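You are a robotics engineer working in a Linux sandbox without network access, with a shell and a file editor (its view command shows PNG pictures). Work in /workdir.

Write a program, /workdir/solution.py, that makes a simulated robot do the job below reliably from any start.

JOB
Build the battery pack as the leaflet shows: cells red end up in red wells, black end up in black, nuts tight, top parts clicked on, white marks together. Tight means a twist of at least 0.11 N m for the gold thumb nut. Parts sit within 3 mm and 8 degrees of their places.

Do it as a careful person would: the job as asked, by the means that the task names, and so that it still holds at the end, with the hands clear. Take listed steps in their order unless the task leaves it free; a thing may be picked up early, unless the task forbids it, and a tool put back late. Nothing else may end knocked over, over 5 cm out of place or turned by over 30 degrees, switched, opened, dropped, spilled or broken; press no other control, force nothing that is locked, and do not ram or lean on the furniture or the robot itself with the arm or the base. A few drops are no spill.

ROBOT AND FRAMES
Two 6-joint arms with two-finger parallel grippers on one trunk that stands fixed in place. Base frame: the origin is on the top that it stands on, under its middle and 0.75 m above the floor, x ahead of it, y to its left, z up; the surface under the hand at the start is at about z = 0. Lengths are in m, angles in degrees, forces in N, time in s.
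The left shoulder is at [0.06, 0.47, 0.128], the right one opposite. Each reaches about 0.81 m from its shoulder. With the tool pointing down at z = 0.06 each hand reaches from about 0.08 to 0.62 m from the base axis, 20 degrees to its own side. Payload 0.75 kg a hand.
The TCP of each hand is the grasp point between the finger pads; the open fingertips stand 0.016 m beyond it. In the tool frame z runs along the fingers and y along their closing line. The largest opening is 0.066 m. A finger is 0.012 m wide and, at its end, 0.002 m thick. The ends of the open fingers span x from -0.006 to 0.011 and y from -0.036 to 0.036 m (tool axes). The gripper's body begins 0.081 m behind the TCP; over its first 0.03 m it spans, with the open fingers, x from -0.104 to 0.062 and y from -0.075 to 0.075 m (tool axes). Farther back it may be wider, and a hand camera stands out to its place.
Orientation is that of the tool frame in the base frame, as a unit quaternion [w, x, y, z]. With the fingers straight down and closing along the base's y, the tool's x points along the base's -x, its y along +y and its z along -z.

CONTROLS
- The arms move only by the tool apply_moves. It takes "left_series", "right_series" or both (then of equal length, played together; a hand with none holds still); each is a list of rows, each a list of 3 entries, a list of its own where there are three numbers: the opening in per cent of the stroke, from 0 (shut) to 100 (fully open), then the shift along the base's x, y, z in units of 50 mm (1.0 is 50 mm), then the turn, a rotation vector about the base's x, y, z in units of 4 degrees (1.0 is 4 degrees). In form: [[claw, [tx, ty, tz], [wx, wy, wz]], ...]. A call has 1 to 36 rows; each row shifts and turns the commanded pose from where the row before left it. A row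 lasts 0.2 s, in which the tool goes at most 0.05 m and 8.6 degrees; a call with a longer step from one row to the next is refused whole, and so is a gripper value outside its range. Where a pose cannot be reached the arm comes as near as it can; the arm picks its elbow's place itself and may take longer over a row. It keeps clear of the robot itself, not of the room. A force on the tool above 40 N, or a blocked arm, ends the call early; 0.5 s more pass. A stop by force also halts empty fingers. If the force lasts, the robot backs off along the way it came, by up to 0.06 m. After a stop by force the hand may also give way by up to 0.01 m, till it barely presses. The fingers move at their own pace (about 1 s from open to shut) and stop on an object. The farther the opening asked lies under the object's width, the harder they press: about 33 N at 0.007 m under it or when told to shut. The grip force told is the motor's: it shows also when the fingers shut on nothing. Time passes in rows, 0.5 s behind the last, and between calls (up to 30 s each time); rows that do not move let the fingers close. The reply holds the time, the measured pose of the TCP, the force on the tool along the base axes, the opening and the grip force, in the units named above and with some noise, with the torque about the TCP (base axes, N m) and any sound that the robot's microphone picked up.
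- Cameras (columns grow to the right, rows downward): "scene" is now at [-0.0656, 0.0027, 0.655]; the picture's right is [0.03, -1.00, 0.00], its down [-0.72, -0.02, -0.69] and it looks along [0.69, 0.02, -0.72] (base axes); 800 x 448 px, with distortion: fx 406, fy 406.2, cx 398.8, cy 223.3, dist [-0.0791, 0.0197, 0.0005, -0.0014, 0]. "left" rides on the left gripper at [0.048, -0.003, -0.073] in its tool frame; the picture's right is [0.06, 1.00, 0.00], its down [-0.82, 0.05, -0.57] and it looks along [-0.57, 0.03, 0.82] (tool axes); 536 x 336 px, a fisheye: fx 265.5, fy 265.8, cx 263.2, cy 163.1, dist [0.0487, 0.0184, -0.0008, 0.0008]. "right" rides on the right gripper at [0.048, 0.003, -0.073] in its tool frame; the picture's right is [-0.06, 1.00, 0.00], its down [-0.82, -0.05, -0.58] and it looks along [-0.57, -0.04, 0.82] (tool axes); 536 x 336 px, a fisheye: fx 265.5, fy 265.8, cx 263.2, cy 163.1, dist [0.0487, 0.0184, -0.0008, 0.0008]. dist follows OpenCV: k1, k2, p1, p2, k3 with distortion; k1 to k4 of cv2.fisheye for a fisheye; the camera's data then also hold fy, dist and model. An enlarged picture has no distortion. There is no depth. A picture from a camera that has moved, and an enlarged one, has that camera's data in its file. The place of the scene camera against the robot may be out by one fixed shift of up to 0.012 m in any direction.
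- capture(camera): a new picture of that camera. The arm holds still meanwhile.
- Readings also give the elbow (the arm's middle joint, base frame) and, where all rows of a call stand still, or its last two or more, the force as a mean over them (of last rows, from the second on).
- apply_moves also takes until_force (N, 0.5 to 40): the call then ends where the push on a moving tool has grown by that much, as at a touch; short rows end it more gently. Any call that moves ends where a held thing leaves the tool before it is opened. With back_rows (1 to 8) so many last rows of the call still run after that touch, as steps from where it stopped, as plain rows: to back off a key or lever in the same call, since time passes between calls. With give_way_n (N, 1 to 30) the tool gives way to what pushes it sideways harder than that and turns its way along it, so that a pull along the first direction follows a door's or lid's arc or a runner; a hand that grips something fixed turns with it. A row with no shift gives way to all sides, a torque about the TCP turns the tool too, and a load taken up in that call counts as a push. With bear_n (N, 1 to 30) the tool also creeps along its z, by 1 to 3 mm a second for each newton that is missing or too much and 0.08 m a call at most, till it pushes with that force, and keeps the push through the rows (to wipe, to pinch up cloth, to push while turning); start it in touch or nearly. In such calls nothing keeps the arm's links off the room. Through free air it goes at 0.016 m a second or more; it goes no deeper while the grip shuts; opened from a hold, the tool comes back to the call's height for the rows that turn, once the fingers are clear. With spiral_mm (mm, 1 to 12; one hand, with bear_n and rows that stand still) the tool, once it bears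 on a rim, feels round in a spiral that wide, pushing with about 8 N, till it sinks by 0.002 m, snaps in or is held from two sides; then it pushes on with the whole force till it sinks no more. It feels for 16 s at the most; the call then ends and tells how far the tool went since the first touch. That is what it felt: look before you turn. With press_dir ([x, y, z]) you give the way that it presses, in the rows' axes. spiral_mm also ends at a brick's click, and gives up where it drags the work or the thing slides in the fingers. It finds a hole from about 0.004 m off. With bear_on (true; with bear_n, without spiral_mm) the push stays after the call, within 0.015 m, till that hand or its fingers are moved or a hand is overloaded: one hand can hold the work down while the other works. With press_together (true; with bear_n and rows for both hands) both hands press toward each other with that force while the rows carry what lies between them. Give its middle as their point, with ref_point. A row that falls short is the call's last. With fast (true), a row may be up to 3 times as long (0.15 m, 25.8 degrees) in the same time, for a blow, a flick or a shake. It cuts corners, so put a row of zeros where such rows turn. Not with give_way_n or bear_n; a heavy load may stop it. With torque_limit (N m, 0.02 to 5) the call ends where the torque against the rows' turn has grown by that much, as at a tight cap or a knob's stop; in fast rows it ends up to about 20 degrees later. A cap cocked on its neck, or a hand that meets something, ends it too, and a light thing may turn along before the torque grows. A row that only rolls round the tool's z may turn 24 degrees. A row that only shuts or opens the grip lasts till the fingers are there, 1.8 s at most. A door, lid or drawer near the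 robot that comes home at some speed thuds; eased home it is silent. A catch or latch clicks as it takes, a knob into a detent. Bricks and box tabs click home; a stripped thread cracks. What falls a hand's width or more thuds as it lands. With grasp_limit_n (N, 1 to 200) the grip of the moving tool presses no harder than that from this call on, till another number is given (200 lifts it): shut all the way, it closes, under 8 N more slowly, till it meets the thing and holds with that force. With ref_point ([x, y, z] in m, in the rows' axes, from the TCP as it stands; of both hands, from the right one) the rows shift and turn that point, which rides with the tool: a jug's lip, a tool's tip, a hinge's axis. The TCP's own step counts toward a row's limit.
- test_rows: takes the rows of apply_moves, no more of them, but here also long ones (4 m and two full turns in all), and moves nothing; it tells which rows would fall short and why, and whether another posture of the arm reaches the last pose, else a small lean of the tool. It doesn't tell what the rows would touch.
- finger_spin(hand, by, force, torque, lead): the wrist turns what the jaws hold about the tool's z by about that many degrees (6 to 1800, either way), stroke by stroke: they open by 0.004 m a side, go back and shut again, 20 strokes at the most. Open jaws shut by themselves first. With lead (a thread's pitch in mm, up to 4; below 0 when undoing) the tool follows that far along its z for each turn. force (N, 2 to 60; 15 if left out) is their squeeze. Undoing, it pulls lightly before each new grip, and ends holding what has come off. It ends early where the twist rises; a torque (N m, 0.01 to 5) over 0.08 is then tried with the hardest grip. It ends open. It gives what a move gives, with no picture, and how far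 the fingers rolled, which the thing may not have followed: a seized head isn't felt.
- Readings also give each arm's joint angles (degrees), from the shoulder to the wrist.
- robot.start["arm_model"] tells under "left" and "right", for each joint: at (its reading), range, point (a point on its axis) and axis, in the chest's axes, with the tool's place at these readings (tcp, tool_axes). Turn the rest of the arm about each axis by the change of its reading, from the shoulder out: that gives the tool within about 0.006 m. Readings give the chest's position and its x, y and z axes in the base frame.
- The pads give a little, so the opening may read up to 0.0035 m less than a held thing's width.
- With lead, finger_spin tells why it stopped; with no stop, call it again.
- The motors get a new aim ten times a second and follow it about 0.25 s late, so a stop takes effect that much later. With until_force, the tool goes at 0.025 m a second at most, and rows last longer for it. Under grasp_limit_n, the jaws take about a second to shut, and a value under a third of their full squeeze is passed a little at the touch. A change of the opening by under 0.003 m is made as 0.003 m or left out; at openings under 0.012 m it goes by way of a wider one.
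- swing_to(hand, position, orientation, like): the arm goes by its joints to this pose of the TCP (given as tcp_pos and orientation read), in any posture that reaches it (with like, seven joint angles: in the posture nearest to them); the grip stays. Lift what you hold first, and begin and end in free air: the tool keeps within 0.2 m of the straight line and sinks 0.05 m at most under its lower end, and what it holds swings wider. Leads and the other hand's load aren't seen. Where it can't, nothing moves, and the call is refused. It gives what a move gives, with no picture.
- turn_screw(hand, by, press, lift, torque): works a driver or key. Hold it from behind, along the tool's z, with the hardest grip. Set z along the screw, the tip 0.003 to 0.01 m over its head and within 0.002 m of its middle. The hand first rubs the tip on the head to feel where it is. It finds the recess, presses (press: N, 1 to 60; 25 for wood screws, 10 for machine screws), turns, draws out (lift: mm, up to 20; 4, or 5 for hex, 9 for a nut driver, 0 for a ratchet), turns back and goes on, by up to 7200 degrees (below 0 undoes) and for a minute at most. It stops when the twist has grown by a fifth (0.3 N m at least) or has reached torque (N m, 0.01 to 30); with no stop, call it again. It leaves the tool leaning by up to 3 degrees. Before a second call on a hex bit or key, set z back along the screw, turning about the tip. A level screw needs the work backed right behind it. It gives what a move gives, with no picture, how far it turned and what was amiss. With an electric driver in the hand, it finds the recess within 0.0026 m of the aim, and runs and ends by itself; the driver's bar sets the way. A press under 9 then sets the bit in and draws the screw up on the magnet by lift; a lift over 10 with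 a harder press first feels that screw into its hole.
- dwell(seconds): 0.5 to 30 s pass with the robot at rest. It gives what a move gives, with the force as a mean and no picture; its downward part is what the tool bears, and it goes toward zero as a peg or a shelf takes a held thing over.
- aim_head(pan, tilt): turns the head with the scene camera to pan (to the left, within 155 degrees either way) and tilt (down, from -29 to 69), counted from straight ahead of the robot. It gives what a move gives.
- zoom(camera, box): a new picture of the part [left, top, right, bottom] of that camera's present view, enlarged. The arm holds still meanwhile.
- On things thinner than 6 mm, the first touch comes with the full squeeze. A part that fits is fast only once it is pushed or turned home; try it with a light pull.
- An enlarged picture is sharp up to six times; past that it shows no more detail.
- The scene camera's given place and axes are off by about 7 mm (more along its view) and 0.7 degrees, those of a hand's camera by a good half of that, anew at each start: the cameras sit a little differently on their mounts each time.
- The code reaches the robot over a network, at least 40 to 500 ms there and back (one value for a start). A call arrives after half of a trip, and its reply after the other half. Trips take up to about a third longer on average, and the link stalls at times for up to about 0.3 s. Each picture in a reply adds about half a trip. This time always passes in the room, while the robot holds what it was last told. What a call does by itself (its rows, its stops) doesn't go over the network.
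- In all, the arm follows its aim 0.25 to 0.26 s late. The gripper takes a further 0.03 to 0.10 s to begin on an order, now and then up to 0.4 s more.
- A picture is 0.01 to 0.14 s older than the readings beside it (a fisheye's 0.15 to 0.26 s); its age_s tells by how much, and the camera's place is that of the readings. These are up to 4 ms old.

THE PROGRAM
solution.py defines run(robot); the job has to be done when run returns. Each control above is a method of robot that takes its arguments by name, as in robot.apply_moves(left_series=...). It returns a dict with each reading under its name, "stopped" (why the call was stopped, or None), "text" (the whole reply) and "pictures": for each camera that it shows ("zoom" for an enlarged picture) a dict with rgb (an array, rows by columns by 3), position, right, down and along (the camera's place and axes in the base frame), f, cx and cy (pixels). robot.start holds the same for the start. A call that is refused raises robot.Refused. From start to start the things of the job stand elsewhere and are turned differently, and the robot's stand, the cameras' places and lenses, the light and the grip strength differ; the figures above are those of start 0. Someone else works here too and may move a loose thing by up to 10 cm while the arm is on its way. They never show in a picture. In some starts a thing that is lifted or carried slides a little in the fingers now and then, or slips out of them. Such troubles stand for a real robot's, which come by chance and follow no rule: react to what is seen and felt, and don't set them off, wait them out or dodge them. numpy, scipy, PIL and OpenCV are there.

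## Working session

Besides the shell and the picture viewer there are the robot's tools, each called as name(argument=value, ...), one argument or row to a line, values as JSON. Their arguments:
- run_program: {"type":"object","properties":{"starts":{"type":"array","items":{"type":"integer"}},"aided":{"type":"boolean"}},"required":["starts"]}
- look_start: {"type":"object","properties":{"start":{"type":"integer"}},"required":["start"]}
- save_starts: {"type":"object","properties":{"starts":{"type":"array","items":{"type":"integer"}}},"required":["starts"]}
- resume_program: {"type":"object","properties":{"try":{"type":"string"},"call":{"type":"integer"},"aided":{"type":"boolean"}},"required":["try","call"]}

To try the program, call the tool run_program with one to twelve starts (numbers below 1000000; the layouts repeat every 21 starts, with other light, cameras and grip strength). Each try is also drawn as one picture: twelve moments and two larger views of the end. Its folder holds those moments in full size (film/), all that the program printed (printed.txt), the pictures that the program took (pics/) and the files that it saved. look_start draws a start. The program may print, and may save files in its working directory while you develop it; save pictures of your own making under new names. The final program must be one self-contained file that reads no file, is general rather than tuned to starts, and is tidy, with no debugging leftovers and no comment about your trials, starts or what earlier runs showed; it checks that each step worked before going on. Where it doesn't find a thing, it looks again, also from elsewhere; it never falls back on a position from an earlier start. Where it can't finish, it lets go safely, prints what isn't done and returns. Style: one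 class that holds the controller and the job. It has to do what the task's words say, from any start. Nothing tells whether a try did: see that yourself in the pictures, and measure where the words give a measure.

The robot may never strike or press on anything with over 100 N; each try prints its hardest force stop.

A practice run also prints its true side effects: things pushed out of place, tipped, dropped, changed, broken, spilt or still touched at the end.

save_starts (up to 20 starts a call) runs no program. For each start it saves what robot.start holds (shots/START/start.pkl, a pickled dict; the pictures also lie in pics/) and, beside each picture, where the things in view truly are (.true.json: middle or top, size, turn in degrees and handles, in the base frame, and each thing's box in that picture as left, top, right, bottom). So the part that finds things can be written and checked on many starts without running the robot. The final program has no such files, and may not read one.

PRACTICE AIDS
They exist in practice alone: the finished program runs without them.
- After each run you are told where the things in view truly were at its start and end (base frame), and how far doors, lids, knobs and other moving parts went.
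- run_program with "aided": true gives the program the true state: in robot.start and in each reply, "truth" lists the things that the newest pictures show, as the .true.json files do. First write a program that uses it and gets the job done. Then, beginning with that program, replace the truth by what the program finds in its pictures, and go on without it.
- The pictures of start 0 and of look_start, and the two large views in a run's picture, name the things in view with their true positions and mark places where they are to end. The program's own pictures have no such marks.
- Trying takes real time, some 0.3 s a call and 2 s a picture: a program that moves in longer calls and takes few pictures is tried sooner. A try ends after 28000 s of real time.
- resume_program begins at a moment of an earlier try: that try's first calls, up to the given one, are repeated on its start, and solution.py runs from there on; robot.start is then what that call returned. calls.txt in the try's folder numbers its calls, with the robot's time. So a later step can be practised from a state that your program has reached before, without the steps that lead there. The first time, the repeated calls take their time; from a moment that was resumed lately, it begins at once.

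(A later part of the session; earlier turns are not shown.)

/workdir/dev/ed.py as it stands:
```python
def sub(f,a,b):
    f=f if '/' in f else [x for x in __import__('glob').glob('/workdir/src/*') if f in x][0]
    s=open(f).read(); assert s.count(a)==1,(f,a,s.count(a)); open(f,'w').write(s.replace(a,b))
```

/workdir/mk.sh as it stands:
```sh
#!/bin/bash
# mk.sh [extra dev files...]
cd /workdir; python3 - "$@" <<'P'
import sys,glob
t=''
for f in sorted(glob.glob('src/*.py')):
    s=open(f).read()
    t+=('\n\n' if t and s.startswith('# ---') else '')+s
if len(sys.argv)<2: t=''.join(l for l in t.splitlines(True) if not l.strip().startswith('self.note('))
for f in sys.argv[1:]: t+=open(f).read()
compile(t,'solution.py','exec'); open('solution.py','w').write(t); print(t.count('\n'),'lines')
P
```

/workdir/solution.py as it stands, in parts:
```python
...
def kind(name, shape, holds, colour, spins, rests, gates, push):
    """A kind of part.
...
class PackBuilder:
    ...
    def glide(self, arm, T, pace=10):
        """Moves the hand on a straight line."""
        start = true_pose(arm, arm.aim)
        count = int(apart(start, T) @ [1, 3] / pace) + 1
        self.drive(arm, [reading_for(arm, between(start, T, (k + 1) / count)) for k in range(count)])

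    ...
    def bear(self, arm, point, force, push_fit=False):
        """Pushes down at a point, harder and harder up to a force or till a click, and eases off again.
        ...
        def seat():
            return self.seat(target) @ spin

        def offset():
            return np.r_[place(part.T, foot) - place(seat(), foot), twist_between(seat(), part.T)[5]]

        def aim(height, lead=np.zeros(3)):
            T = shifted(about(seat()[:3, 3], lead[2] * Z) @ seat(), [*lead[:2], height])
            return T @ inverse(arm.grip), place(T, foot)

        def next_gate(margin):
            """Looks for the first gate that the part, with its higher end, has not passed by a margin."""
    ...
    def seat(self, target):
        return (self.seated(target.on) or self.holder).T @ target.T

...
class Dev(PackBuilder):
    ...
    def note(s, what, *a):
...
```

```bash
cd /workdir && cat src/50_job.py src/25_parts.py
```

```text
    # ------------------------------------------------------------ the job

    def seated(self, kind):
        return next((part for part in self.parts if part.place and part.kind is kind), None)

    def seat(self, target):
        return (self.seated(target.on) or self.holder).T @ target.T

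    def occupant(self, target):
        return next((part for part in self.parts if part.place is target), None)

    def done(self, target):
        return any(part.place is target and part.fast for part in self.parts)

    def miss(self, part, target):
        """How far a part lies from a place: sideways, in height, and by its turn."""
        seat = self.seat(target)
        shift = middle(part) - place(seat, part.shape.middle)
        if len(part.kind.spins) > 2:
            return norm(shift[:2]), shift[2], angle(part.T[:3, 2], seat[:3, 2])
        return norm(shift[:2]), shift[2], min(apart(part.T, seat @ spin)[1] for spin in part.kind.spins)

    def in_place(self, part):
        aside, high, turned = self.miss(part, part.place)
        return part.score > 0.3 and aside < 2.6 and turned < 7 and high < part.kind.gates[0] - 1

    def confirm(self, arm, part, locked):
        """Looks whether a part that was let go is in its place; locked tells that it has clicked or turned tight.

        If it does not seem to be in its place, the head camera has another look with the arms out of its way.
        """
        left, doubt, part.fast = part.T, 0.35 if locked else 1, locked
        views = self.look(arm, part, doubt * np.array([0.8, 0.8, 1.2]), 1.3)
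        self.note('miss', part, part.place)
        if not (part.score > 0.15 if locked else self.in_place(part)):
            self.recover()
            part.T, views = left, [views[1], self.head_view(surround(part, left))]
            fit([(view, part) for view in views], [freedom([part], middle(part), 0.8 * doubt, 1.3)], 3)
            rate(views, part)
            self.note('miss', part, part.place)
        if locked and (part.score > 0.1 or any(best_shift(view, [part], 4)[1] > 0.35 for view in views)):
            return
        if part.score < 0.25:
            self.forget(part)
        elif not self.in_place(part):
            part.place, part.fast = None, False
        elif not (part.place.on or part.kind is NUT):
            part.fast = self.miss(part, part.place)[1] < 1.6

    def bring(self, target):
        """Takes a loose part to a place, or one stage nearer to it."""
        if not self.loose(target.kind):
            return self.hunt(target)
        for part in self.loose(target.kind):
            if part.score < 0.5:
                self.attempt(self.inspect, part)
        route = self.plan(self.loose(target.kind), self.seat(target))
        self.note('plan', route)
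        first, *stages, last = route.stops
        self.pick(route.part, first)
        if stages and not stages[0].aloft:
            return self.lay_down(first.arm, stages[0].T)
        if stages:
            self.hand_over(route.part, *stages)
        self.insert(last.arm, target)

    def advance(self, target):
        """Brings a part to a place or makes it fast there; one that stays high is to be taken out again."""
        self.survey()
        part = self.occupant(target)
        if not part:
            return self.bring(target)
        (self.tighten if part.kind is NUT else self.press)(part)
        if part.place and not part.fast and self.miss(part, target)[1] > 3.5:
            part.place = None

    def recover(self):
        """Frees both hands and takes them out of the way; a part that had to be laid down is to be found afresh."""
        for arm in sorted(self.arms, key=lambda one: one.held is not None):
            if arm.held and arm.opening < arm.width - 5:
                self.forget(arm.held)
                self.let_go(arm, 14)
            if arm.held and arm.held.place:
                self.let_go(arm)
            self.lift_off(arm)
            if part := arm.held:
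                self.find_pack(self.tiles()[0])
                self.lay_down(arm)
            self.park(arm)
            self.forget(part)

    def attempt(self, step, *arguments):
        """Runs a step and tells whether it went without trouble."""
        try:
            step(*arguments)
        except Exception as trouble:
            print(f'Trouble: {trouble}.')
            self.note('trouble', trouble)
            return False
        return True

    def clear_hands(self):
        """Frees the hands after trouble, and has them shun the poses at which it came."""
        for arm in self.arms:
            arm.shunned.append(arm.T)
        return any(self.attempt(self.recover) for _ in range(3))

    def persist(self, step, done, tries):
        """Repeats a step till it is done; after any trouble the hands are freed first."""
        for _ in range(tries):
            if done() or not (self.attempt(step) or self.clear_hands()):
                break
        return done()

    def fill(self, target):
        for arm in self.arms:
            arm.shunned = []
        return self.persist(lambda: self.advance(target), lambda: self.done(target), 12)

    def abandon(self, arm):
        """Lowers what a hand still holds onto whatever lies under it, and lets go of it."""
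        if part := arm.held:
            below = middle(part)[2] - cast(self.obstacles().bodies, middle(part), -Z[None])[0][0]
            self.attempt(self.rise, arm, max(below, 0) - place(part.T, part.shape.points)[:, 2].min())
        self.let_go(arm, 20)
        self.rise(arm, 60)

    def spread_arms(self):
        """Takes the arms out of the head camera's view, high above whatever stands on the bench."""
        for arm in self.arms:
            raised, goal = arm.read - 8 * np.eye(6)[1], joint_angles(arm.shoulder, arm.rest)
            self.drive(arm, [*np.linspace(arm.read, raised, 4)[1:], *np.linspace(raised, goal, 22)[1:]])
            self.trust(arm)

    def prepare(self):
        """Finds what stands on the bench and calibrates the arms; tells whether that worked."""
        return (any(self.attempt(self.spread_arms) for _ in range(2))
                and any(self.attempt(self.find_fixtures, *gaze) for gaze in ((0, 52), (0, 47), (8, 56), (-8, 56)))
                and self.attempt(self.survey)
                and all(self.persist(lambda: self.calibrate(arm), lambda: arm.calibrated, 4) for arm in self.arms))

    def build(self):
        if self.prepare():
            all(self.fill(target) for target in PLACES)
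            if not self.clear_hands():
                for arm in self.arms:
                    self.attempt(self.abandon, arm)
        left = [target.name for target in PLACES if not self.done(target)]
        print(f'Not done: {", ".join(left)}.' if left else 'The pack is built.')


def run(robot):
    PackBuilder(robot).build()
# ---------------------------------------------------------------- the kit

WELLS = [(x, y, RED if (x > 0) == (y == 0) else BLACK) for x in (16.5, -16.5) for y in (38, 0, -38)]
POSTS = (78, -78)
TRAY_FLOOR, WELL_FLOOR, SPACER_SEAT, LINK_SEAT, COVER_SEAT, STUD_TOP = 5, 12, 56, 71, 93, 107
CELL_LENGTH, COVER_FACE = 65, 6
NUT_OPENING, SWING_STEP = 36, 7.5
FIRM_FEEL, LIGHT_FEEL = (3, 4, 5, 5, 5, 5, 5, 5, 5), (3, 2.5, 2.5, 2.5, 2.5, 2.5, 2.5, 4, 5)
STUD_AT, SOCKET_AT, FRAME_AT = (12, 40), (-12, 16), (0, -27)

HOLDER = solid(*[tube(colour, x, y, (WELL_FLOOR, 26), 13.45, 9.6) for x, y, colour in WELLS],
               *[tube(WHITE, x, y, (WELL_FLOOR - 0.2, WELL_FLOOR + 0.1), 6) for x, y, _ in WELLS],
               *[tube(BLACK, 0, y, (WELL_FLOOR, SPACER_SEAT), 8.3) for y in POSTS],
               *[tube(BLACK, 0, y, (SPACER_SEAT, COVER_SEAT), 5) for y in POSTS],
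               *[tube(STEEL, 0, y, (COVER_SEAT, STUD_TOP), 2.4) for y in POSTS],
               box(YELLOW, 34.3, 75.2, (WELL_FLOOR, 20), 7.6, 9), box(WHITE, 38, 0, (WELL_FLOOR, 12.2), 4.6, 35))
HOLDER_PLATE = solid(box(GREY, 0, 0, (0, WELL_FLOOR), 45, 95))
FITTINGS = [*frame(GREY, 0, 0, (0, 4.4), 140, 420, 3.8),
            *[tube(GREY, x, y, (0, 14), 12.9, 10.5) for x in (25, 85) for y in (-170, -225, -280)],
            *[box(GREY, -75, -250 + y, (0, 11.5), 34.7, 3.7) for y in (-55, 55)],
            *[box(GREY, -80, 250 + y, (0, 11.5), 32.5, 3.7) for y in (-55, 55)],
            box(GREY, 0, 250, (0, 8.4), 5.5, 17)]
TRAY, TRAY_FITTINGS = solid(box(GREY, 0, 0, (-TRAY_FLOOR, 0), 140, 420), *FITTINGS), solid(*FITTINGS)
BENCH = solid(box(MAT, -150, 0, (-TRAY_FLOOR - 30, -TRAY_FLOOR), 340, 700))

LEAFLET_FOOT = solid(box(STEEL, 0, 0, (0, 2), 96, 210))
LEAFLET_SHEET = solid(hull(WHITE, [(x + dx, y, z + 0.6 * dx) for x, z in ((96, 4), (-54, 265)) for dx in (0, -3)
                                   for y in (-210, 210)]))
LEAFLET_RIBS = solid(hull(ANY, [(x, y, z) for x, z in ((90, 2), (-85, 2), (-25, 200)) for y in (-128, 128)]))

UPRIGHT, INVERTED, ON_SIDE, ON_EDGE = np.eye(3), turn(180 * X), turn(90 * Y), turn(90 * X)
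SPINS = np.arange(0, 360, 15)
LEANS = np.arange(-175, 181, 5)


def grasp(T, width, cost=0.0, skew=0):
    """A hand's pose in the frame of a part; the span is what the jaws meet, which is wider where they come askew."""
    span = (width + 10 * abs(np.sin(np.radians(skew)))) / np.cos(np.radians(skew))
    return Record(T=T, width=width, cost=cost, skew=skew, span=span)


def grasps(point, width, azimuths, cost=0.0, leans=LEANS, deeper=0.0, higher=0.0):
    """Grasps with the fingertips' middle at a point of the part, for each azimuth and lean of the tool.

    A leaning tool goes so much deeper and higher, which keeps the fingertips' corners well placed.
    """
    found = []
    for azimuth, lean in itertools.product(azimuths, leans):
        slant = np.sin(np.radians(lean))
        ahead = deeper * slant * turn(azimuth * Z) @ X + higher * abs(slant) * Z
        found.append(grasp(pose(point + ahead, tool(azimuth, lean)) @ pose(-TIP), width, cost))
    return found


def kind(name, shape, holds, colour, spins, rests, gates, push):
    """A kind of part.

    colour marks it in a picture, spins are the turns that leave it alike and rests its ways to lie;
    gates are the heights over its seat at which it meets something, and push is the force that seats it.
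    """
    shape.least, shape.ample, shape.probes = 3, 25, thinned(shape.points, 6)
    return Record(name=name, shape=shape, colour=colour, spins=hinge(2, np.array(spins)), rests=rests,
                  grasps=holds, gates=gates, push=push)


FROM_ABOVE, FROM_BELOW = LEANS[np.abs(LEANS) <= 90], LEANS[np.abs(LEANS) >= 90]
ALONG_X, ALONG_Y = (0, 180), (90, 270)

CELL = kind(
    'cell',
    solid(tube(STEEL, 0, 0, (-0.1, 0), 7.6), tube(BLACK, 0, 0, (0, 11.3), 9), tube(TEAL, 0, 0, (11.3, 52.7), 9),
          tube(RED, 0, 0, (52.7, CELL_LENGTH), 9), tube(STEEL, 0, 0, (CELL_LENGTH, 65.2), 4.2)),
    [hold for depth, cost in ((15, 0), (10, 1)) for z, leans in ((CELL_LENGTH - depth, FROM_ABOVE), (depth, FROM_BELOW))
     for hold in grasps(z * Z, 18, [0], cost, leans, deeper=2.5)],
    colour=TEAL, spins=SPINS, rests=[UPRIGHT, INVERTED, ON_SIDE], gates=[14], push=10)
SPACER = kind(
    'spacer frame',
    solid(*[tube(WHITE, x, y, (0, 10), 12.85, 9.6) for x, y, _ in WELLS],
          *[tube(WHITE, 0, y, (0, 10), 10.5, 5.6) for y in POSTS], box(WHITE, 0, 0, (0, 10), 4, 70),
          *[box(WHITE, x, y, (3, 10), 2.6, 8) for x in (-16.5, 16.5) for y in (-19, 19)]),
    [hold for y in (0, 38, -38) for hold in grasps(y * Y + 3 * Z, 58.7, ALONG_Y, abs(y) / 20, FROM_ABOVE, deeper=2)]
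    + grasps(-78 * Y + 3 * Z, 21, [*range(30, 151, 15), *range(210, 331, 15)], 4, FROM_ABOVE, deeper=2),
    colour=WHITE, spins=(0, 180), rests=[UPRIGHT], gates=[36, 21], push=6)
LINK = kind(
    'link',
    solid(*[tube(ORANGE, x, 0, (0, 10), 12.45) for x in (-16.5, 16.5)], box(ORANGE, 0, 0, (7, 10), 16.5, 9),
          box(ORANGE, 0, 0, (10, 22), 16, 5.9)),
    grasps(15 * Z, 12, [0], 0, FROM_ABOVE) + grasps(15.5 * Z, 32, [90], 0.5, FROM_ABOVE, deeper=1)
    + grasps(5 * Z, 58, [90], 2),
    colour=ORANGE, spins=(0, 180), rests=[UPRIGHT, INVERTED, ON_EDGE], gates=[7], push=8)
COVER = kind(
    'cover',
    solid(box(BLUE, 0, 0, (1.8, COVER_FACE), 27.8, 91.9), *[tube(BLACK, 0, y, (5.9, 6.05), 3.3) for y in POSTS],
          tube(YELLOW, *STUD_AT, (6, 15.3), 5.4), box(GREEN, *SOCKET_AT, (6, 14), 5.4, 17.1),
          *frame(BLACK, *FRAME_AT, (6, 11.3), 12.8, 20.8, 2.4), box(WHITE, 17.1, FRAME_AT[1], (6, 6.2), 2.2, 6)),
    [hold for y, aside in ((0, 0), (30, 2), (-30, 2), (55, 5), (-55, 5)) for z, shallow in ((0, 0), (2.8, 2))
     for hold in grasps(y * Y + z * Z, 56, ALONG_Y, aside + shallow, FROM_ABOVE, higher=5)],
    colour=BLUE, spins=(0,), rests=[UPRIGHT], gates=[14], push=5)
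NUT = kind(
    'nut',
    solid(tube(GOLD, 0, 0, (0, 5), 6.3), tube(GOLD, 0, 0, (5, 14), 11), tube(BLACK, 0, 0, (-0.05, 14.05), 2.7)),
    grasps(8 * Z, 22, [0], deeper=2),
    colour=GOLD, spins=SPINS, rests=[UPRIGHT, turn(45 * Y), INVERTED, ON_SIDE], gates=[8.5], push=3)
CAP = kind(
    'cap',
    solid(tube(YELLOW, 0, 0, (0, 15.5), 8.8)),
    grasps(8 * Z, 17.6, [0], deeper=2),
    colour=GOLD, spins=SPINS, rests=[UPRIGHT, ON_SIDE], gates=[9.5], push=34)
FUSE = kind(
    'fuse',
    solid(box(GREEN, 0, 0, (9.8, 28), 3.8, 14), box(GREEN, 0, 0, (28, 31), 4.9, 14.8),
          *[box(WHITE, 0, y, (0, 9.8), 0.4, 4.1) for y in (-8.5, 8.5)]),
    grasps(19 * Z, 28, [0], 0.5) + grasps(23 * Z, 28, [0], 1.5) + grasps(18 * Z, 8, [90], 0, FROM_ABOVE),
    colour=GREEN, spins=(0, 180), rests=[turn(86 * Y), UPRIGHT], gates=[10], push=34)
MODULE = kind(
    'module',
    solid(box(BLACK, 0, 0, (0, 10.2), 9.9, 18.1), box(RED, 0, 0, (10.2, 12), 12.55, 20.05),
          *[box(BLACK, -3, y, (12, 12.4), 5.3, 4.1) for y in (-12, 0, 12)], box(WHITE, 9.9, 0, (12, 12.2), 2.1, 7)),
    grasps(8 * Z, 25, ALONG_Y, higher=6) + grasps(8 * Z, 40, ALONG_X, 0.3, higher=6),
    colour=RED, spins=(0,), rests=[UPRIGHT, INVERTED], gates=[5.3], push=34)
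BASE = kind('holder', HOLDER, [], colour=RED, spins=(0,), rests=[UPRIGHT], gates=[], push=0)
KIT = [(COVER, 1), (CELL, 6), (SPACER, 1), (LINK, 3), (FUSE, 1), (MODULE, 1), (NUT, 2), (CAP, 1)]


def target_place(name, kind, at, R=UPRIGHT, on=None):
    """A place of the pack, in the frame of the holder or of the part that it lies on."""
    return Record(name=name, kind=kind, T=pose(at, R), on=on)


PLACES = ([target_place('a cell in a red well', CELL, [x, y, WELL_FLOOR]) for x, y, colour in WELLS if colour == RED]
          + [target_place('a cell in a black well', CELL, [x, y, WELL_FLOOR + CELL_LENGTH], INVERTED)
             for x, y, colour in WELLS if colour == BLACK]
          + [target_place('the spacer frame', SPACER, [0, 0, SPACER_SEAT])]
          + [target_place('a link', LINK, [0, y, LINK_SEAT]) for y in (-38, 0, 38)]
          + [target_place('the cover', COVER, [0, 0, COVER_SEAT])]
          + [target_place('a thumb nut', NUT, [0, y, COVER_SEAT + COVER_FACE]) for y in POSTS]
          + [target_place('the balance module', MODULE, [*FRAME_AT, COVER_FACE], on=COVER),
             target_place('the fuse', FUSE, [*SOCKET_AT, COVER_FACE], on=COVER),
             target_place('the dust cap', CAP, [*STUD_AT, COVER_FACE], on=COVER)])
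```

```bash
cd /workdir && cp -r src /tmp/src_bak10 && python3 - <<'P'
import sys
sys.path.append('/workdir/dev')
from ed import sub
sub('45_handling','''            for _ in range(2):
                if self.clicks == clicks:
                    self.glide(arm, aim(offset()[2] - 2)[0], 3)
                    self.bear(arm, aim(0)[1], part.kind.push, push_fit=True)
                    self.note('pushed', arm, seat())
                if self.clicks == clicks and next_gate(gates[0] - 2.7):
                    return gates[0]
''','''            half_way = max(gates[0] - 4.2, 2.7)
            for share, highest in ((0.76, half_way), (1, half_way), (1, 2.7)):
                if self.clicks == clicks:
                    self.glide(arm, aim(offset()[2] - 2)[0], 3)
                    self.bear(arm, aim(0)[1], share * part.kind.push, push_fit=True)
                    self.note('pushed', arm, seat())
                if self.clicks == clicks and next_gate(gates[0] - highest):
                    return gates[0]
''')
P
./mk.sh && awk 'length>120' solution.py | wc -l; python3 -m pyflakes solution.py 2>&1 | head; sed -n 1,470p solution.py
```

```text
2112 lines
0
python3.13: No module named pyflakes
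"""Builds the six-cell battery pack with two arms, guided by models of the parts fitted to the pictures.

Lengths are in mm and angles in degrees; a pose is a 4 x 4 matrix.
"""
import itertools
from types import SimpleNamespace as Record

import cv2
import numpy as np
from scipy.linalg import block_diag
from scipy.spatial import ConvexHull
from scipy.spatial.transform import Rotation

norm, inverse = np.linalg.norm, np.linalg.inv
X, Y, Z = np.eye(3)


# ---------------------------------------------------------------- geometry

def unit(v):
    return v / (norm(v, axis=-1, keepdims=True) + 1e-12)


def turn(vector):
    """The rotation matrix of a rotation vector in degrees."""
    return cv2.Rodrigues(np.radians(np.asarray(vector, float)))[0]


def turn_vector(R):
    return Rotation.from_matrix(R).as_rotvec(degrees=True)


def pose(p=(0, 0, 0), R=None):
    T = np.eye(4)
    T[:3, 3] = p
    if R is not None:
        T[:3, :3] = R
    return T


def place(T, points):
    """Points carried by a pose, or by each pose of a stack."""
    shift = T[..., None, :3, 3] if T.ndim > 2 else T[:3, 3]
    return np.asarray(points, float) @ np.swapaxes(T[..., :3, :3], -1, -2) + shift


def hinge(axis, degrees, at=(0, 0, 0)):
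    """The poses at a point that are turned by one or many angles about axis 0, 1 or 2."""
    a = np.radians(degrees)
    T = np.tile(pose(at), np.shape(a) + (1, 1))
    i, j = (axis + 1) % 3, (axis + 2) % 3
    T[..., i, i] = T[..., j, j] = np.cos(a)
    T[..., j, i], T[..., i, j] = np.sin(a), -np.sin(a)
    return T


def shifted(T, by):
    return pose(by) @ T


def about(point, vector):
    """The motion that turns about a point."""
    R = turn(vector)
    return pose(point - R @ point, R)


def angle(a, b):
    return np.degrees(np.arccos(np.clip(unit(a) @ unit(b), -1, 1)))


def wrap(degrees, period=360):
    return (degrees + period / 2) % period - period / 2


def heading(v):
    return np.degrees(np.arctan2(v[1], v[0]))


def turn_onto(a, b):
    """The rotation vector that takes direction a to direction b."""
    return unit(np.cross(a, b)) * angle(a, b)


def twist_between(A, B):
    """The shift and the rotation vector that take pose A to pose B."""
    return np.r_[B[:3, 3] - A[:3, 3], turn_vector(B[:3, :3] @ A[:3, :3].T)]


def twisted(T, twist):
    return pose(T[:3, 3] + twist[:3], turn(twist[3:]) @ T[:3, :3])


def between(A, B, share):
    return twisted(A, share * twist_between(A, B))


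def apart(A, B):
    """The distance and the angle between two poses."""
    return norm(twist_between(A, B).reshape(2, 3), axis=1)


def tool(azimuth, lean):
    """A tool orientation whose fingers close level and lean from straight down toward an azimuth."""
    return turn(azimuth * Z) @ turn(-lean * Y) @ np.diag([-1.0, 1, -1])


def around(centre, half):
    """The corners of a box about a point."""
    return np.array(centre) + np.array(list(itertools.product((-1, 1), repeat=3))) * half


def ramp(value, low, high):
    return np.clip((value - low) / (high - low), 0, 1)


# ---------------------------------------------------------------- solids

RED, ORANGE, GOLD, YELLOW, GREEN, TEAL, BLUE, WHITE, BLACK, GREY, STEEL, MAT, ANY = range(13)
BRIGHTNESS = np.array([1, 1, 1, 1, 1, 1, 1, 2.2, 0.25, 1, 1, 1, 1])


def box(colour, x, y, z, half_x, half_y):
    """A box about x, y that spans the pair of heights z."""
    return 'box', (x - half_x, y - half_y, z[0], x + half_x, y + half_y, z[1], colour)


def tube(colour, x, y, z, radius, bore=0):
    """An upright cylinder or tube about x, y that spans the pair of heights z."""
    return 'tube', (x, y, z[0], z[1], radius, bore, colour)


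def hull(colour, corners):
    return 'hull', (np.array(corners, float), colour)


def frame(colour, x, y, z, half_x, half_y, wall):
    """The four walls of a rectangular socket."""
    return ([box(colour, x + s * (half_x - wall / 2), y, z, wall / 2, half_y) for s in (-1, 1)]
            + [box(colour, x, y + s * (half_y - wall / 2), z, half_x, wall / 2) for s in (-1, 1)])


def solid(*pieces):
    """A shape made of boxes, tubes and convex hulls, with points and tangents along its edges."""
    shape = Record(boxes=np.array([p for k, p in pieces if k == 'box'], float).reshape(-1, 7),
                   tubes=np.array([p for k, p in pieces if k == 'tube'], float).reshape(-1, 7), hulls=[])
    lines, points, tangents = [], [], []
    for b in shape.boxes:
        corners = np.array(list(itertools.product(*zip(b[:3], b[3:6]))))
        lines += [corners[[i, i | bit]] for i in range(8) for bit in (1, 2, 4) if not i & bit]
    for corners, colour in (p for k, p in pieces if k == 'hull'):
        faces = ConvexHull(corners)
        shape.hulls.append((np.unique(faces.equations.round(6), axis=0), colour))
        lines += [corners[list(pair)] for pair in
                  sorted({pair for face in faces.simplices for pair in itertools.combinations(sorted(face), 2)})]
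    for a, b in lines:
        n = int(np.clip(norm(b - a) / 2.37, 2, 40))
        points.append(a + np.outer((np.arange(n) + 0.7) / (n + 0.4), b - a))
        tangents.append(np.tile(unit(b - a), (n, 1)))
    a = np.linspace(0, 2 * np.pi, 32, endpoint=False)
    for x, y, low, high, radius, bore, _ in shape.tubes:
        for r, z in itertools.product((radius, bore) if bore else (radius,), (low, high)):
            points.append(np.c_[x + r * np.cos(a), y + r * np.sin(a), z + 0 * a])
            tangents.append(np.c_[-np.sin(a), np.cos(a), 0 * a])
    shape.points, shape.tangents = np.vstack(points), np.vstack(tangents)
    shape.low, shape.high = shape.points.min(0), shape.points.max(0)
    shape.middle, shape.radius = (shape.low + shape.high) / 2, norm(shape.high - shape.low) / 2
    return shape


def thinned(points, spacing):
    return points[np.unique(points // spacing, axis=0, return_index=True)[1]]


def body(shape, T, **more):
    return Record(shape=shape, T=T, **more)


def middle(thing):
    return place(thing.T, thing.shape.middle)


def surround(thing, T):
    """The corners of a box that holds a body at a pose, with a margin."""
    return place(T, around(thing.shape.middle, (thing.shape.high - thing.shape.low) / 2 + 8))


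def gaps(points, bodies, within=40):
    """How far each point lies from the nearest of the bodies, up to a limit."""
    flat = points.reshape(-1, 3)
    nearest = np.full(len(flat), float(within))
    low, high = flat.min(0), flat.max(0)
    for thing in bodies:
        if norm(middle(thing) - np.clip(middle(thing), low, high)) < thing.shape.radius + within:
            local = place(inverse(thing.T), flat)
            near = np.flatnonzero(((local > thing.shape.low - within) & (local < thing.shape.high + within)).all(1))
            nearest[near] = np.minimum(nearest[near], distance_to(thing.shape, local[near]))
    return nearest.reshape(points.shape[:-1])


def outline(shape, eye):
    """The shape's edge points and tangents, with the flanks of its cylinders as seen from the eye."""
    points, tangents = [shape.points], [shape.tangents]
    share = np.linspace(0.08, 0.92, 12)
    for x, y, low, high, radius, _, _ in shape.tubes:
        distance = np.hypot(eye[0] - x, eye[1] - y)
        if distance > radius and high - low > 2:
            for side in (-1, 1):
                a = np.arctan2(eye[1] - y, eye[0] - x) + side * np.arccos(radius / distance)
                foot = [x + 1.002 * radius * np.cos(a), y + 1.002 * radius * np.sin(a), low]
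                points.append(foot + np.outer(share * (high - low), Z))
                tangents.append(np.tile(Z, (len(share), 1)))
    return np.vstack(points), np.vstack(tangents)


def distance_to(shape, points):
    """How far points in the shape's frame lie outside it."""
    nearest = np.full(len(points), np.inf)
    for b in shape.boxes:
        beyond = np.maximum(b[:3] - points, points - b[3:6])
        nearest = np.minimum(nearest, norm(np.maximum(beyond, 0), axis=1) + np.minimum(beyond.max(1), 0))
    for x, y, low, high, radius, bore, _ in shape.tubes:
        out = np.hypot(points[:, 0] - x, points[:, 1] - y)
        side = np.maximum(out - radius, bore - out) if bore else out - radius
        end = np.maximum(low - points[:, 2], points[:, 2] - high)
        outside = np.hypot(np.maximum(side, 0), np.maximum(end, 0))
        nearest = np.minimum(nearest, outside + np.minimum(np.maximum(side, end), 0))
    for planes, _ in shape.hulls:
        nearest = np.minimum(nearest, (points @ planes[:, :3].T + planes[:, 3]).max(1))
    return nearest


def cast_shape(shape, eye, rays):
    """Depth, colour and normal where rays from the eye first meet the shape, all in its own frame."""
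    rays = np.where(np.abs(rays) < 1e-9, 1e-9, rays)
    depth, colour, normal = np.full(len(rays), np.inf), np.full(len(rays), ANY), np.zeros(rays.shape)
    rows = np.arange(len(rays))

    def take(t, colours, normals_of):
        k = t.argmin(1)
        hit = t[rows, k] < depth
        depth[hit], colour[hit] = t[rows, k][hit], colours[k[hit]]
        normal[hit] = normals_of(rows[hit], k[hit])

    if len(shape.boxes):
        a, b = ((shape.boxes[:, i:i + 3] - eye) / rays[:, None] for i in (0, 3))
        enter, leave = np.minimum(a, b), np.maximum(a, b).min(2)
        first = enter.max(2)
        take(np.where((first < leave) & (first > 0), first, np.inf), shape.boxes[:, 6],
             lambda i, k: -np.sign(rays[i]) * np.eye(3)[enter[i, k].argmax(1)])
    if len(shape.tubes):
        t = shape.tubes
        off = eye[:2] - t[:, :2]
        flat = (rays[:, :2] ** 2).sum(1)[:, None]
        nearest = -(rays[:, :2] @ off.T) / flat
        miss = (off ** 2).sum(1) - nearest ** 2 * flat
        outer, inner = (np.sqrt(np.maximum(t[:, i] ** 2 - miss, 0) / flat) for i in (4, 5))
        a, b = ((t[:, i] - eye[2]) / rays[:, 2:] for i in (2, 3))
        cap = np.minimum(a, b)
        first, leave = np.maximum(cap, nearest - outer), np.minimum(np.maximum(a, b), nearest + outer)
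        in_bore = np.abs(first - nearest) < inner
        first = np.where(in_bore, nearest + inner, first)

        def tube_normals(i, k):
            wall = unit(off[k] + first[i, k, None] * rays[i, :2]) * np.where(in_bore[i, k], -1, 1)[:, None]
            return np.where((first[i, k] == cap[i, k])[:, None], -np.sign(rays[i]) * Z, np.c_[wall, 0 * i])

        take(np.where((first < leave) & (first > 0), first, np.inf), t[:, 6], tube_normals)
    for planes, paint in shape.hulls:
        slope = rays @ planes[:, :3].T
        cross = -(planes[:, :3] @ eye + planes[:, 3]) / np.where(slope == 0, 1e-12, slope)
        enter = np.where(slope < 0, cross, -np.inf)
        first, leave = enter.max(1), np.where(slope < 0, np.inf, cross).min(1)
        take(np.where((first < leave) & (first > 0), first, np.inf)[:, None], np.array([paint]),
             lambda i, k: planes[enter[i].argmax(1), :3])
    return depth, colour, normal


def cast(bodies, eye, rays):
    """Depth, colour, normal and index of the body that each unit ray from the eye meets first."""
    depth, colour = np.full(len(rays), np.inf), np.full(len(rays), ANY)
    normal, which = np.zeros(rays.shape), np.full(len(rays), -1)
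    for index, thing in enumerate(bodies):
        to_middle = middle(thing) - eye
        near = np.flatnonzero(to_middle @ to_middle - (rays @ to_middle) ** 2 < thing.shape.radius ** 2)
        if len(near):
            d, c, n = cast_shape(thing.shape, place(inverse(thing.T), eye), rays[near] @ thing.T[:3, :3])
            front = d < depth[near]
            i = near[front]
            depth[i], colour[i], normal[i], which[i] = d[front], c[front], n[front] @ thing.T[:3, :3].T, index
    return depth, colour, normal, which




# ---------------------------------------------------------------- the arms

UPPER_ARM, FOREARM, HAND = np.array([59.55, 0, 300]), 300, 200
JOINT_LOW = np.array([-170, -100, 17, -150, 8, -168])
JOINT_HIGH = np.array([170, 66, 165, 150, 120, 168])
JOINT_AXES = (2, 1, 1, 2, 1, 2)
FRICTION = np.array([0.12, 0.55, 0.25, 0.08, 0.1, 0.1])
STIFFNESS = np.radians([43, 265, 227, 78, 37, 10.4]) * 1000
LINK_WEIGHTS = np.array([[0, 0, 0], [1, 0.3, 0.4], [0, 0.7, 0], [0, 0, 0.4], [0, 0, 0.2], [0, 0, 0]])
PASSING_ERROR = np.repeat([0.8, 0.2], 3)
ERROR_SPREAD = np.r_[0.8, 0.8, 0.8, 2.5, 2.5, 2.5,    # joint offsets
                     10, 10, 2,                       # place of the shoulder
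                     [0.4] * 6,                       # sag that the motors do not sense
                     1, 1,                            # lengths of the upper arm and the forearm
                     [0.7] * 3, [0.4] * 3,            # place of the fingers on the wrist
                     PASSING_ERROR]                   # what holds only near the present pose
FULL_OPENING = 66
TIP = np.array([3.0, 0, 16])
BLOCKED = 1000.0


def joint_frames(shoulder, q):
    """The frames of the six joints and of the tool, for one or many sets of joint angles."""
    frames = [hinge(2, q[..., 0], shoulder)]
    for k, (axis, at) in enumerate([(1, 0 * Z), (1, UPPER_ARM), (2, FOREARM * Z), (1, 0 * Z), (2, 0 * Z)], 1):
        frames.append(frames[-1] @ hinge(axis, q[..., k], at))
    return frames + [frames[-1] @ pose(HAND * Z)]


def tool_pose(shoulder, q):
    return joint_frames(shoulder, q)[-1]


def joint_angles(shoulder, T):
    """The joint angles for one or many tool poses; a pose too far off gives an elbow angle out of range."""
    wrist = T[..., :3, 3] - HAND * T[..., :3, 2] - shoulder
    upper, kink = norm(UPPER_ARM), np.arctan2(UPPER_ARM[0], UPPER_ARM[2])
    bend = np.arccos(np.clip(((wrist ** 2).sum(-1) - upper ** 2 - FOREARM ** 2) / (2 * upper * FOREARM), -1, 1))
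    waist = np.arctan2(wrist[..., 1], wrist[..., 0])
    lift = (np.arctan2(norm(wrist[..., :2], axis=-1), wrist[..., 2]) - kink
            - np.arctan2(FOREARM * np.sin(bend), upper + FOREARM * np.cos(bend)))
    forearm = hinge(2, np.degrees(waist)) @ hinge(1, np.degrees(lift + bend + kink))
    M = np.swapaxes(forearm, -1, -2) @ T
    return np.degrees(np.stack([waist, lift, bend + kink, np.arctan2(M[..., 1, 2], M[..., 0, 2]),
                                np.arccos(np.clip(M[..., 2, 2], -1, 1)), np.arctan2(M[..., 2, 1], -M[..., 2, 0])], -1))


def joint_room(q):
    return np.minimum(q - JOINT_LOW, JOINT_HIGH - q).min(-1)


def jacobian(shoulder, q, point=None):
    """The shift of a point (the TCP if none is given) and the turn of the tool for one degree of each joint."""
    *frames, T = joint_frames(shoulder, q)
    axes = np.array([F[:3, axis] for F, axis in zip(frames, JOINT_AXES)])
    levers = (T[:3, 3] if point is None else point) - np.array([F[:3, 3] for F in frames])
    return np.vstack([np.radians(np.cross(axes, levers)).T, axes.T])


def sag(q):
    """How far each joint hangs behind its command under the weight of the arm."""
    frames = joint_frames(0 * Z, q)
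    axes = np.array([F[:3, axis] for F, axis in zip(frames, JOINT_AXES)])
    links = np.array([frames[1][:3, :3] @ unit(UPPER_ARM), frames[2][:3, 2], frames[6][:3, 2]])
    return (LINK_WEIGHTS * (axes @ np.cross(links, Z).T)).sum(1)


def error_map(arm, read):
    """How the true pose of a hand moves with each of the arm's unknown errors (see ERROR_SPREAD)."""
    q = read + arm.errors[:6]
    frames, J = joint_frames(arm.shoulder, q), jacobian(arm.shoulder, q)
    stretch = np.vstack([np.c_[frames[1][:3, 2], frames[2][:3, 2]], np.zeros((3, 2))])
    R = frames[-1][:3, :3]
    return np.hstack([J, np.eye(6)[:, :3], J * sag(q), stretch, block_diag(R, R), np.eye(6)])


def true_pose(arm, read):
    """Where a hand truly is at these joint readings, by what is known of the arm's errors."""
    return twisted(tool_pose(arm.shoulder, read + arm.errors[:6]), error_map(arm, read)[:, 6:] @ arm.errors[6:])


def reading_for(arm, T):
    """The joint readings at which a hand truly is at a pose, or about as near to it as the arm reaches."""
    wanted = joint_angles(arm.base, T)
    read = wanted - arm.errors[:6]
    for _ in range(2 if wanted[2] > JOINT_LOW[2] else 0):
        read = read + wrap(wanted - joint_angles(arm.base, true_pose(arm, read)))
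    return read


def finger(side, sections):
    return hull(BLACK, [(x, side * y, z) for z, xs, ys in sections for x in xs for y in ys])


FINGER_SECTIONS = [(16, (-2, 8), (0, 1.6)), (-30, (-19.2, 16.9), (4.8, 22.3)), (-80, (-28, 28), (8, 32))]
FINGERTIPS = [solid(finger(side, FINGER_SECTIONS[:2])) for side in (1, -1)]
FINGER_ROOTS = [solid(finger(side, FINGER_SECTIONS[1:])) for side in (1, -1)]
PALM = solid(box(BLACK, 4, 0, (-110, -81), 30, 75), box(BLACK, 50, 0, (-95, -66), 14, 14),
             box(BLACK, -5, 0, (-150, -110), 32, 27), box(BLACK, -72, 0, (-156, -100), 34, 24))
PALM_CORNERS = PALM.points[ConvexHull(PALM.points).vertices]
LINKS = [(1, solid(box(BLACK, 0, 0, (60, 300), 20, 20), box(BLACK, 30, 0, (275, 325), 52, 46))),
         (2, solid(hull(BLACK, np.vstack([around([0, 0, 13], [13, 54, 26]), around([0, 0, 76], [13, 22, 1])])),
                   box(BLACK, 0, 0, (76, 200), 13, 22))),
         (3, solid(box(BLACK, 0, 0, (-100, 15), 24, 32), box(BLACK, 0, 0, (-100, -55), 24, 42))),
         (4, solid(box(BLACK, 0, 0, (-15, 60), 24, 38)))]

for piece, least, ample in ([(tip, 0.4, 3) for tip in FINGERTIPS] + [(root, 1.5, 10) for root in FINGER_ROOTS]
                            + [(PALM, 4, 20)] + [(link, 6, 35) for _, link in LINKS]):
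    piece.least, piece.ample, piece.probes = least, ample, thinned(piece.points, ample / 2 + 1)


def arm_bodies(base, T, opening):
    """The two fingertips, the roots of the fingers, the palm and the links of an arm whose hand is at T."""
    frames = joint_frames(base, joint_angles(base, T))
    jaws = [T @ pose(side * opening / 2 * Y) for side in (1, -1, 1, -1)]
    return ([body(shape, jaw) for shape, jaw in zip(FINGERTIPS + FINGER_ROOTS, jaws)] + [body(PALM, T)]
            + [body(shape, frames[k]) for k, shape in LINKS])


def crowding(movers, obstacles, berth=0):
    """A cost that grows as moving bodies come near the obstacles, and is BLOCKED where they come too near.

    Each body wants the room that is ample for it, or the berth if that is wider.
    """
    cost = 0
    for mover in movers:
        shape, room = mover.shape, max(mover.shape.ample, berth)
        distances = norm(obstacles.middles - middle(mover), axis=1) - obstacles.radii
        near = [thing for thing, distance in zip(obstacles.bodies, distances) if distance < shape.radius + room]
        gap = min(gaps(place(mover.T, shape.probes), near, room).min(), gaps(obstacles.points, [mover], room).min())
        if gap < shape.least:
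            return BLOCKED
        cost += 4 * ((room - gap) / (room - shape.least)) ** 2
    return cost


def obstacle_set(bodies):
    return Record(bodies=bodies, middles=np.array([middle(thing) for thing in bodies]),
                  radii=np.array([thing.shape.radius for thing in bodies]),
                  points=thinned(np.vstack([place(thing.T, thing.shape.points) for thing in bodies]), 4))


def posture_cost(arm, T, bend=34):
    """How ill each of many hand poses suits an arm; BLOCKED below the bench or with too little bend in the elbow."""
    q = joint_angles(arm.base, T) - arm.errors[:6]
    room = np.minimum(joint_room(q), 0.8 * (q[..., 2] - bend))
    lowest = place(T, PALM_CORNERS)[..., 2].min(-1)
    cost = (3 * ramp(room, 25, 3) ** 2 + 0.4 * (1 + T[..., 2, 2]) / 0.3 + 0.3 * (q[..., 5] / 150) ** 2
            + 0.3 * (q[..., 3] / 90) ** 2 + 4 * ramp(lowest, 30, 9) ** 2)
    return np.where((room > 3) & (lowest > 9) & (np.abs(q[..., 0]) < 100), cost, BLOCKED)


def aversion(arm, T):
    """A cost for each of many hand poses that grows the more it is like those at which the arm had trouble."""
    return sum(3 * ramp((T[..., :3, :3] * bad[:3, :3]).sum((-1, -2)), 2.5, 3)
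               * (norm(T[..., :3, 3] - bad[:3, 3], axis=-1) < 90) for bad in arm.shunned)


def cheapest_chain(steps):
    """The cost and the stops of the cheapest way to take one leg of each step.

    A leg is a pair of sites with the same grasps, and it starts at the pose at which the leg before it ended.
    """
    value, trail, stops = np.zeros(1), [], []
    for legs in steps:
        taken = [value[:, None] + first.least for first, _ in legs]
        given = [before.min(0) + last.least + 6 for before, (_, last) in zip(taken, legs)]
        value = np.min([after.min(1) for after in given], axis=0)
        trail.append((legs, taken, given))
    spot = value.argmin()
    for legs, taken, given in reversed(trail):
        k = np.argmin([after[spot].min() for after in given])
        hold = given[k][spot].argmin()
        origin = taken[k][:, hold].argmin()
        stops[:0] = [(site, (at, site.cost[at, :, hold].argmin(), hold)) for site, at in zip(legs[k], (origin, spot))]
        spot = origin
```

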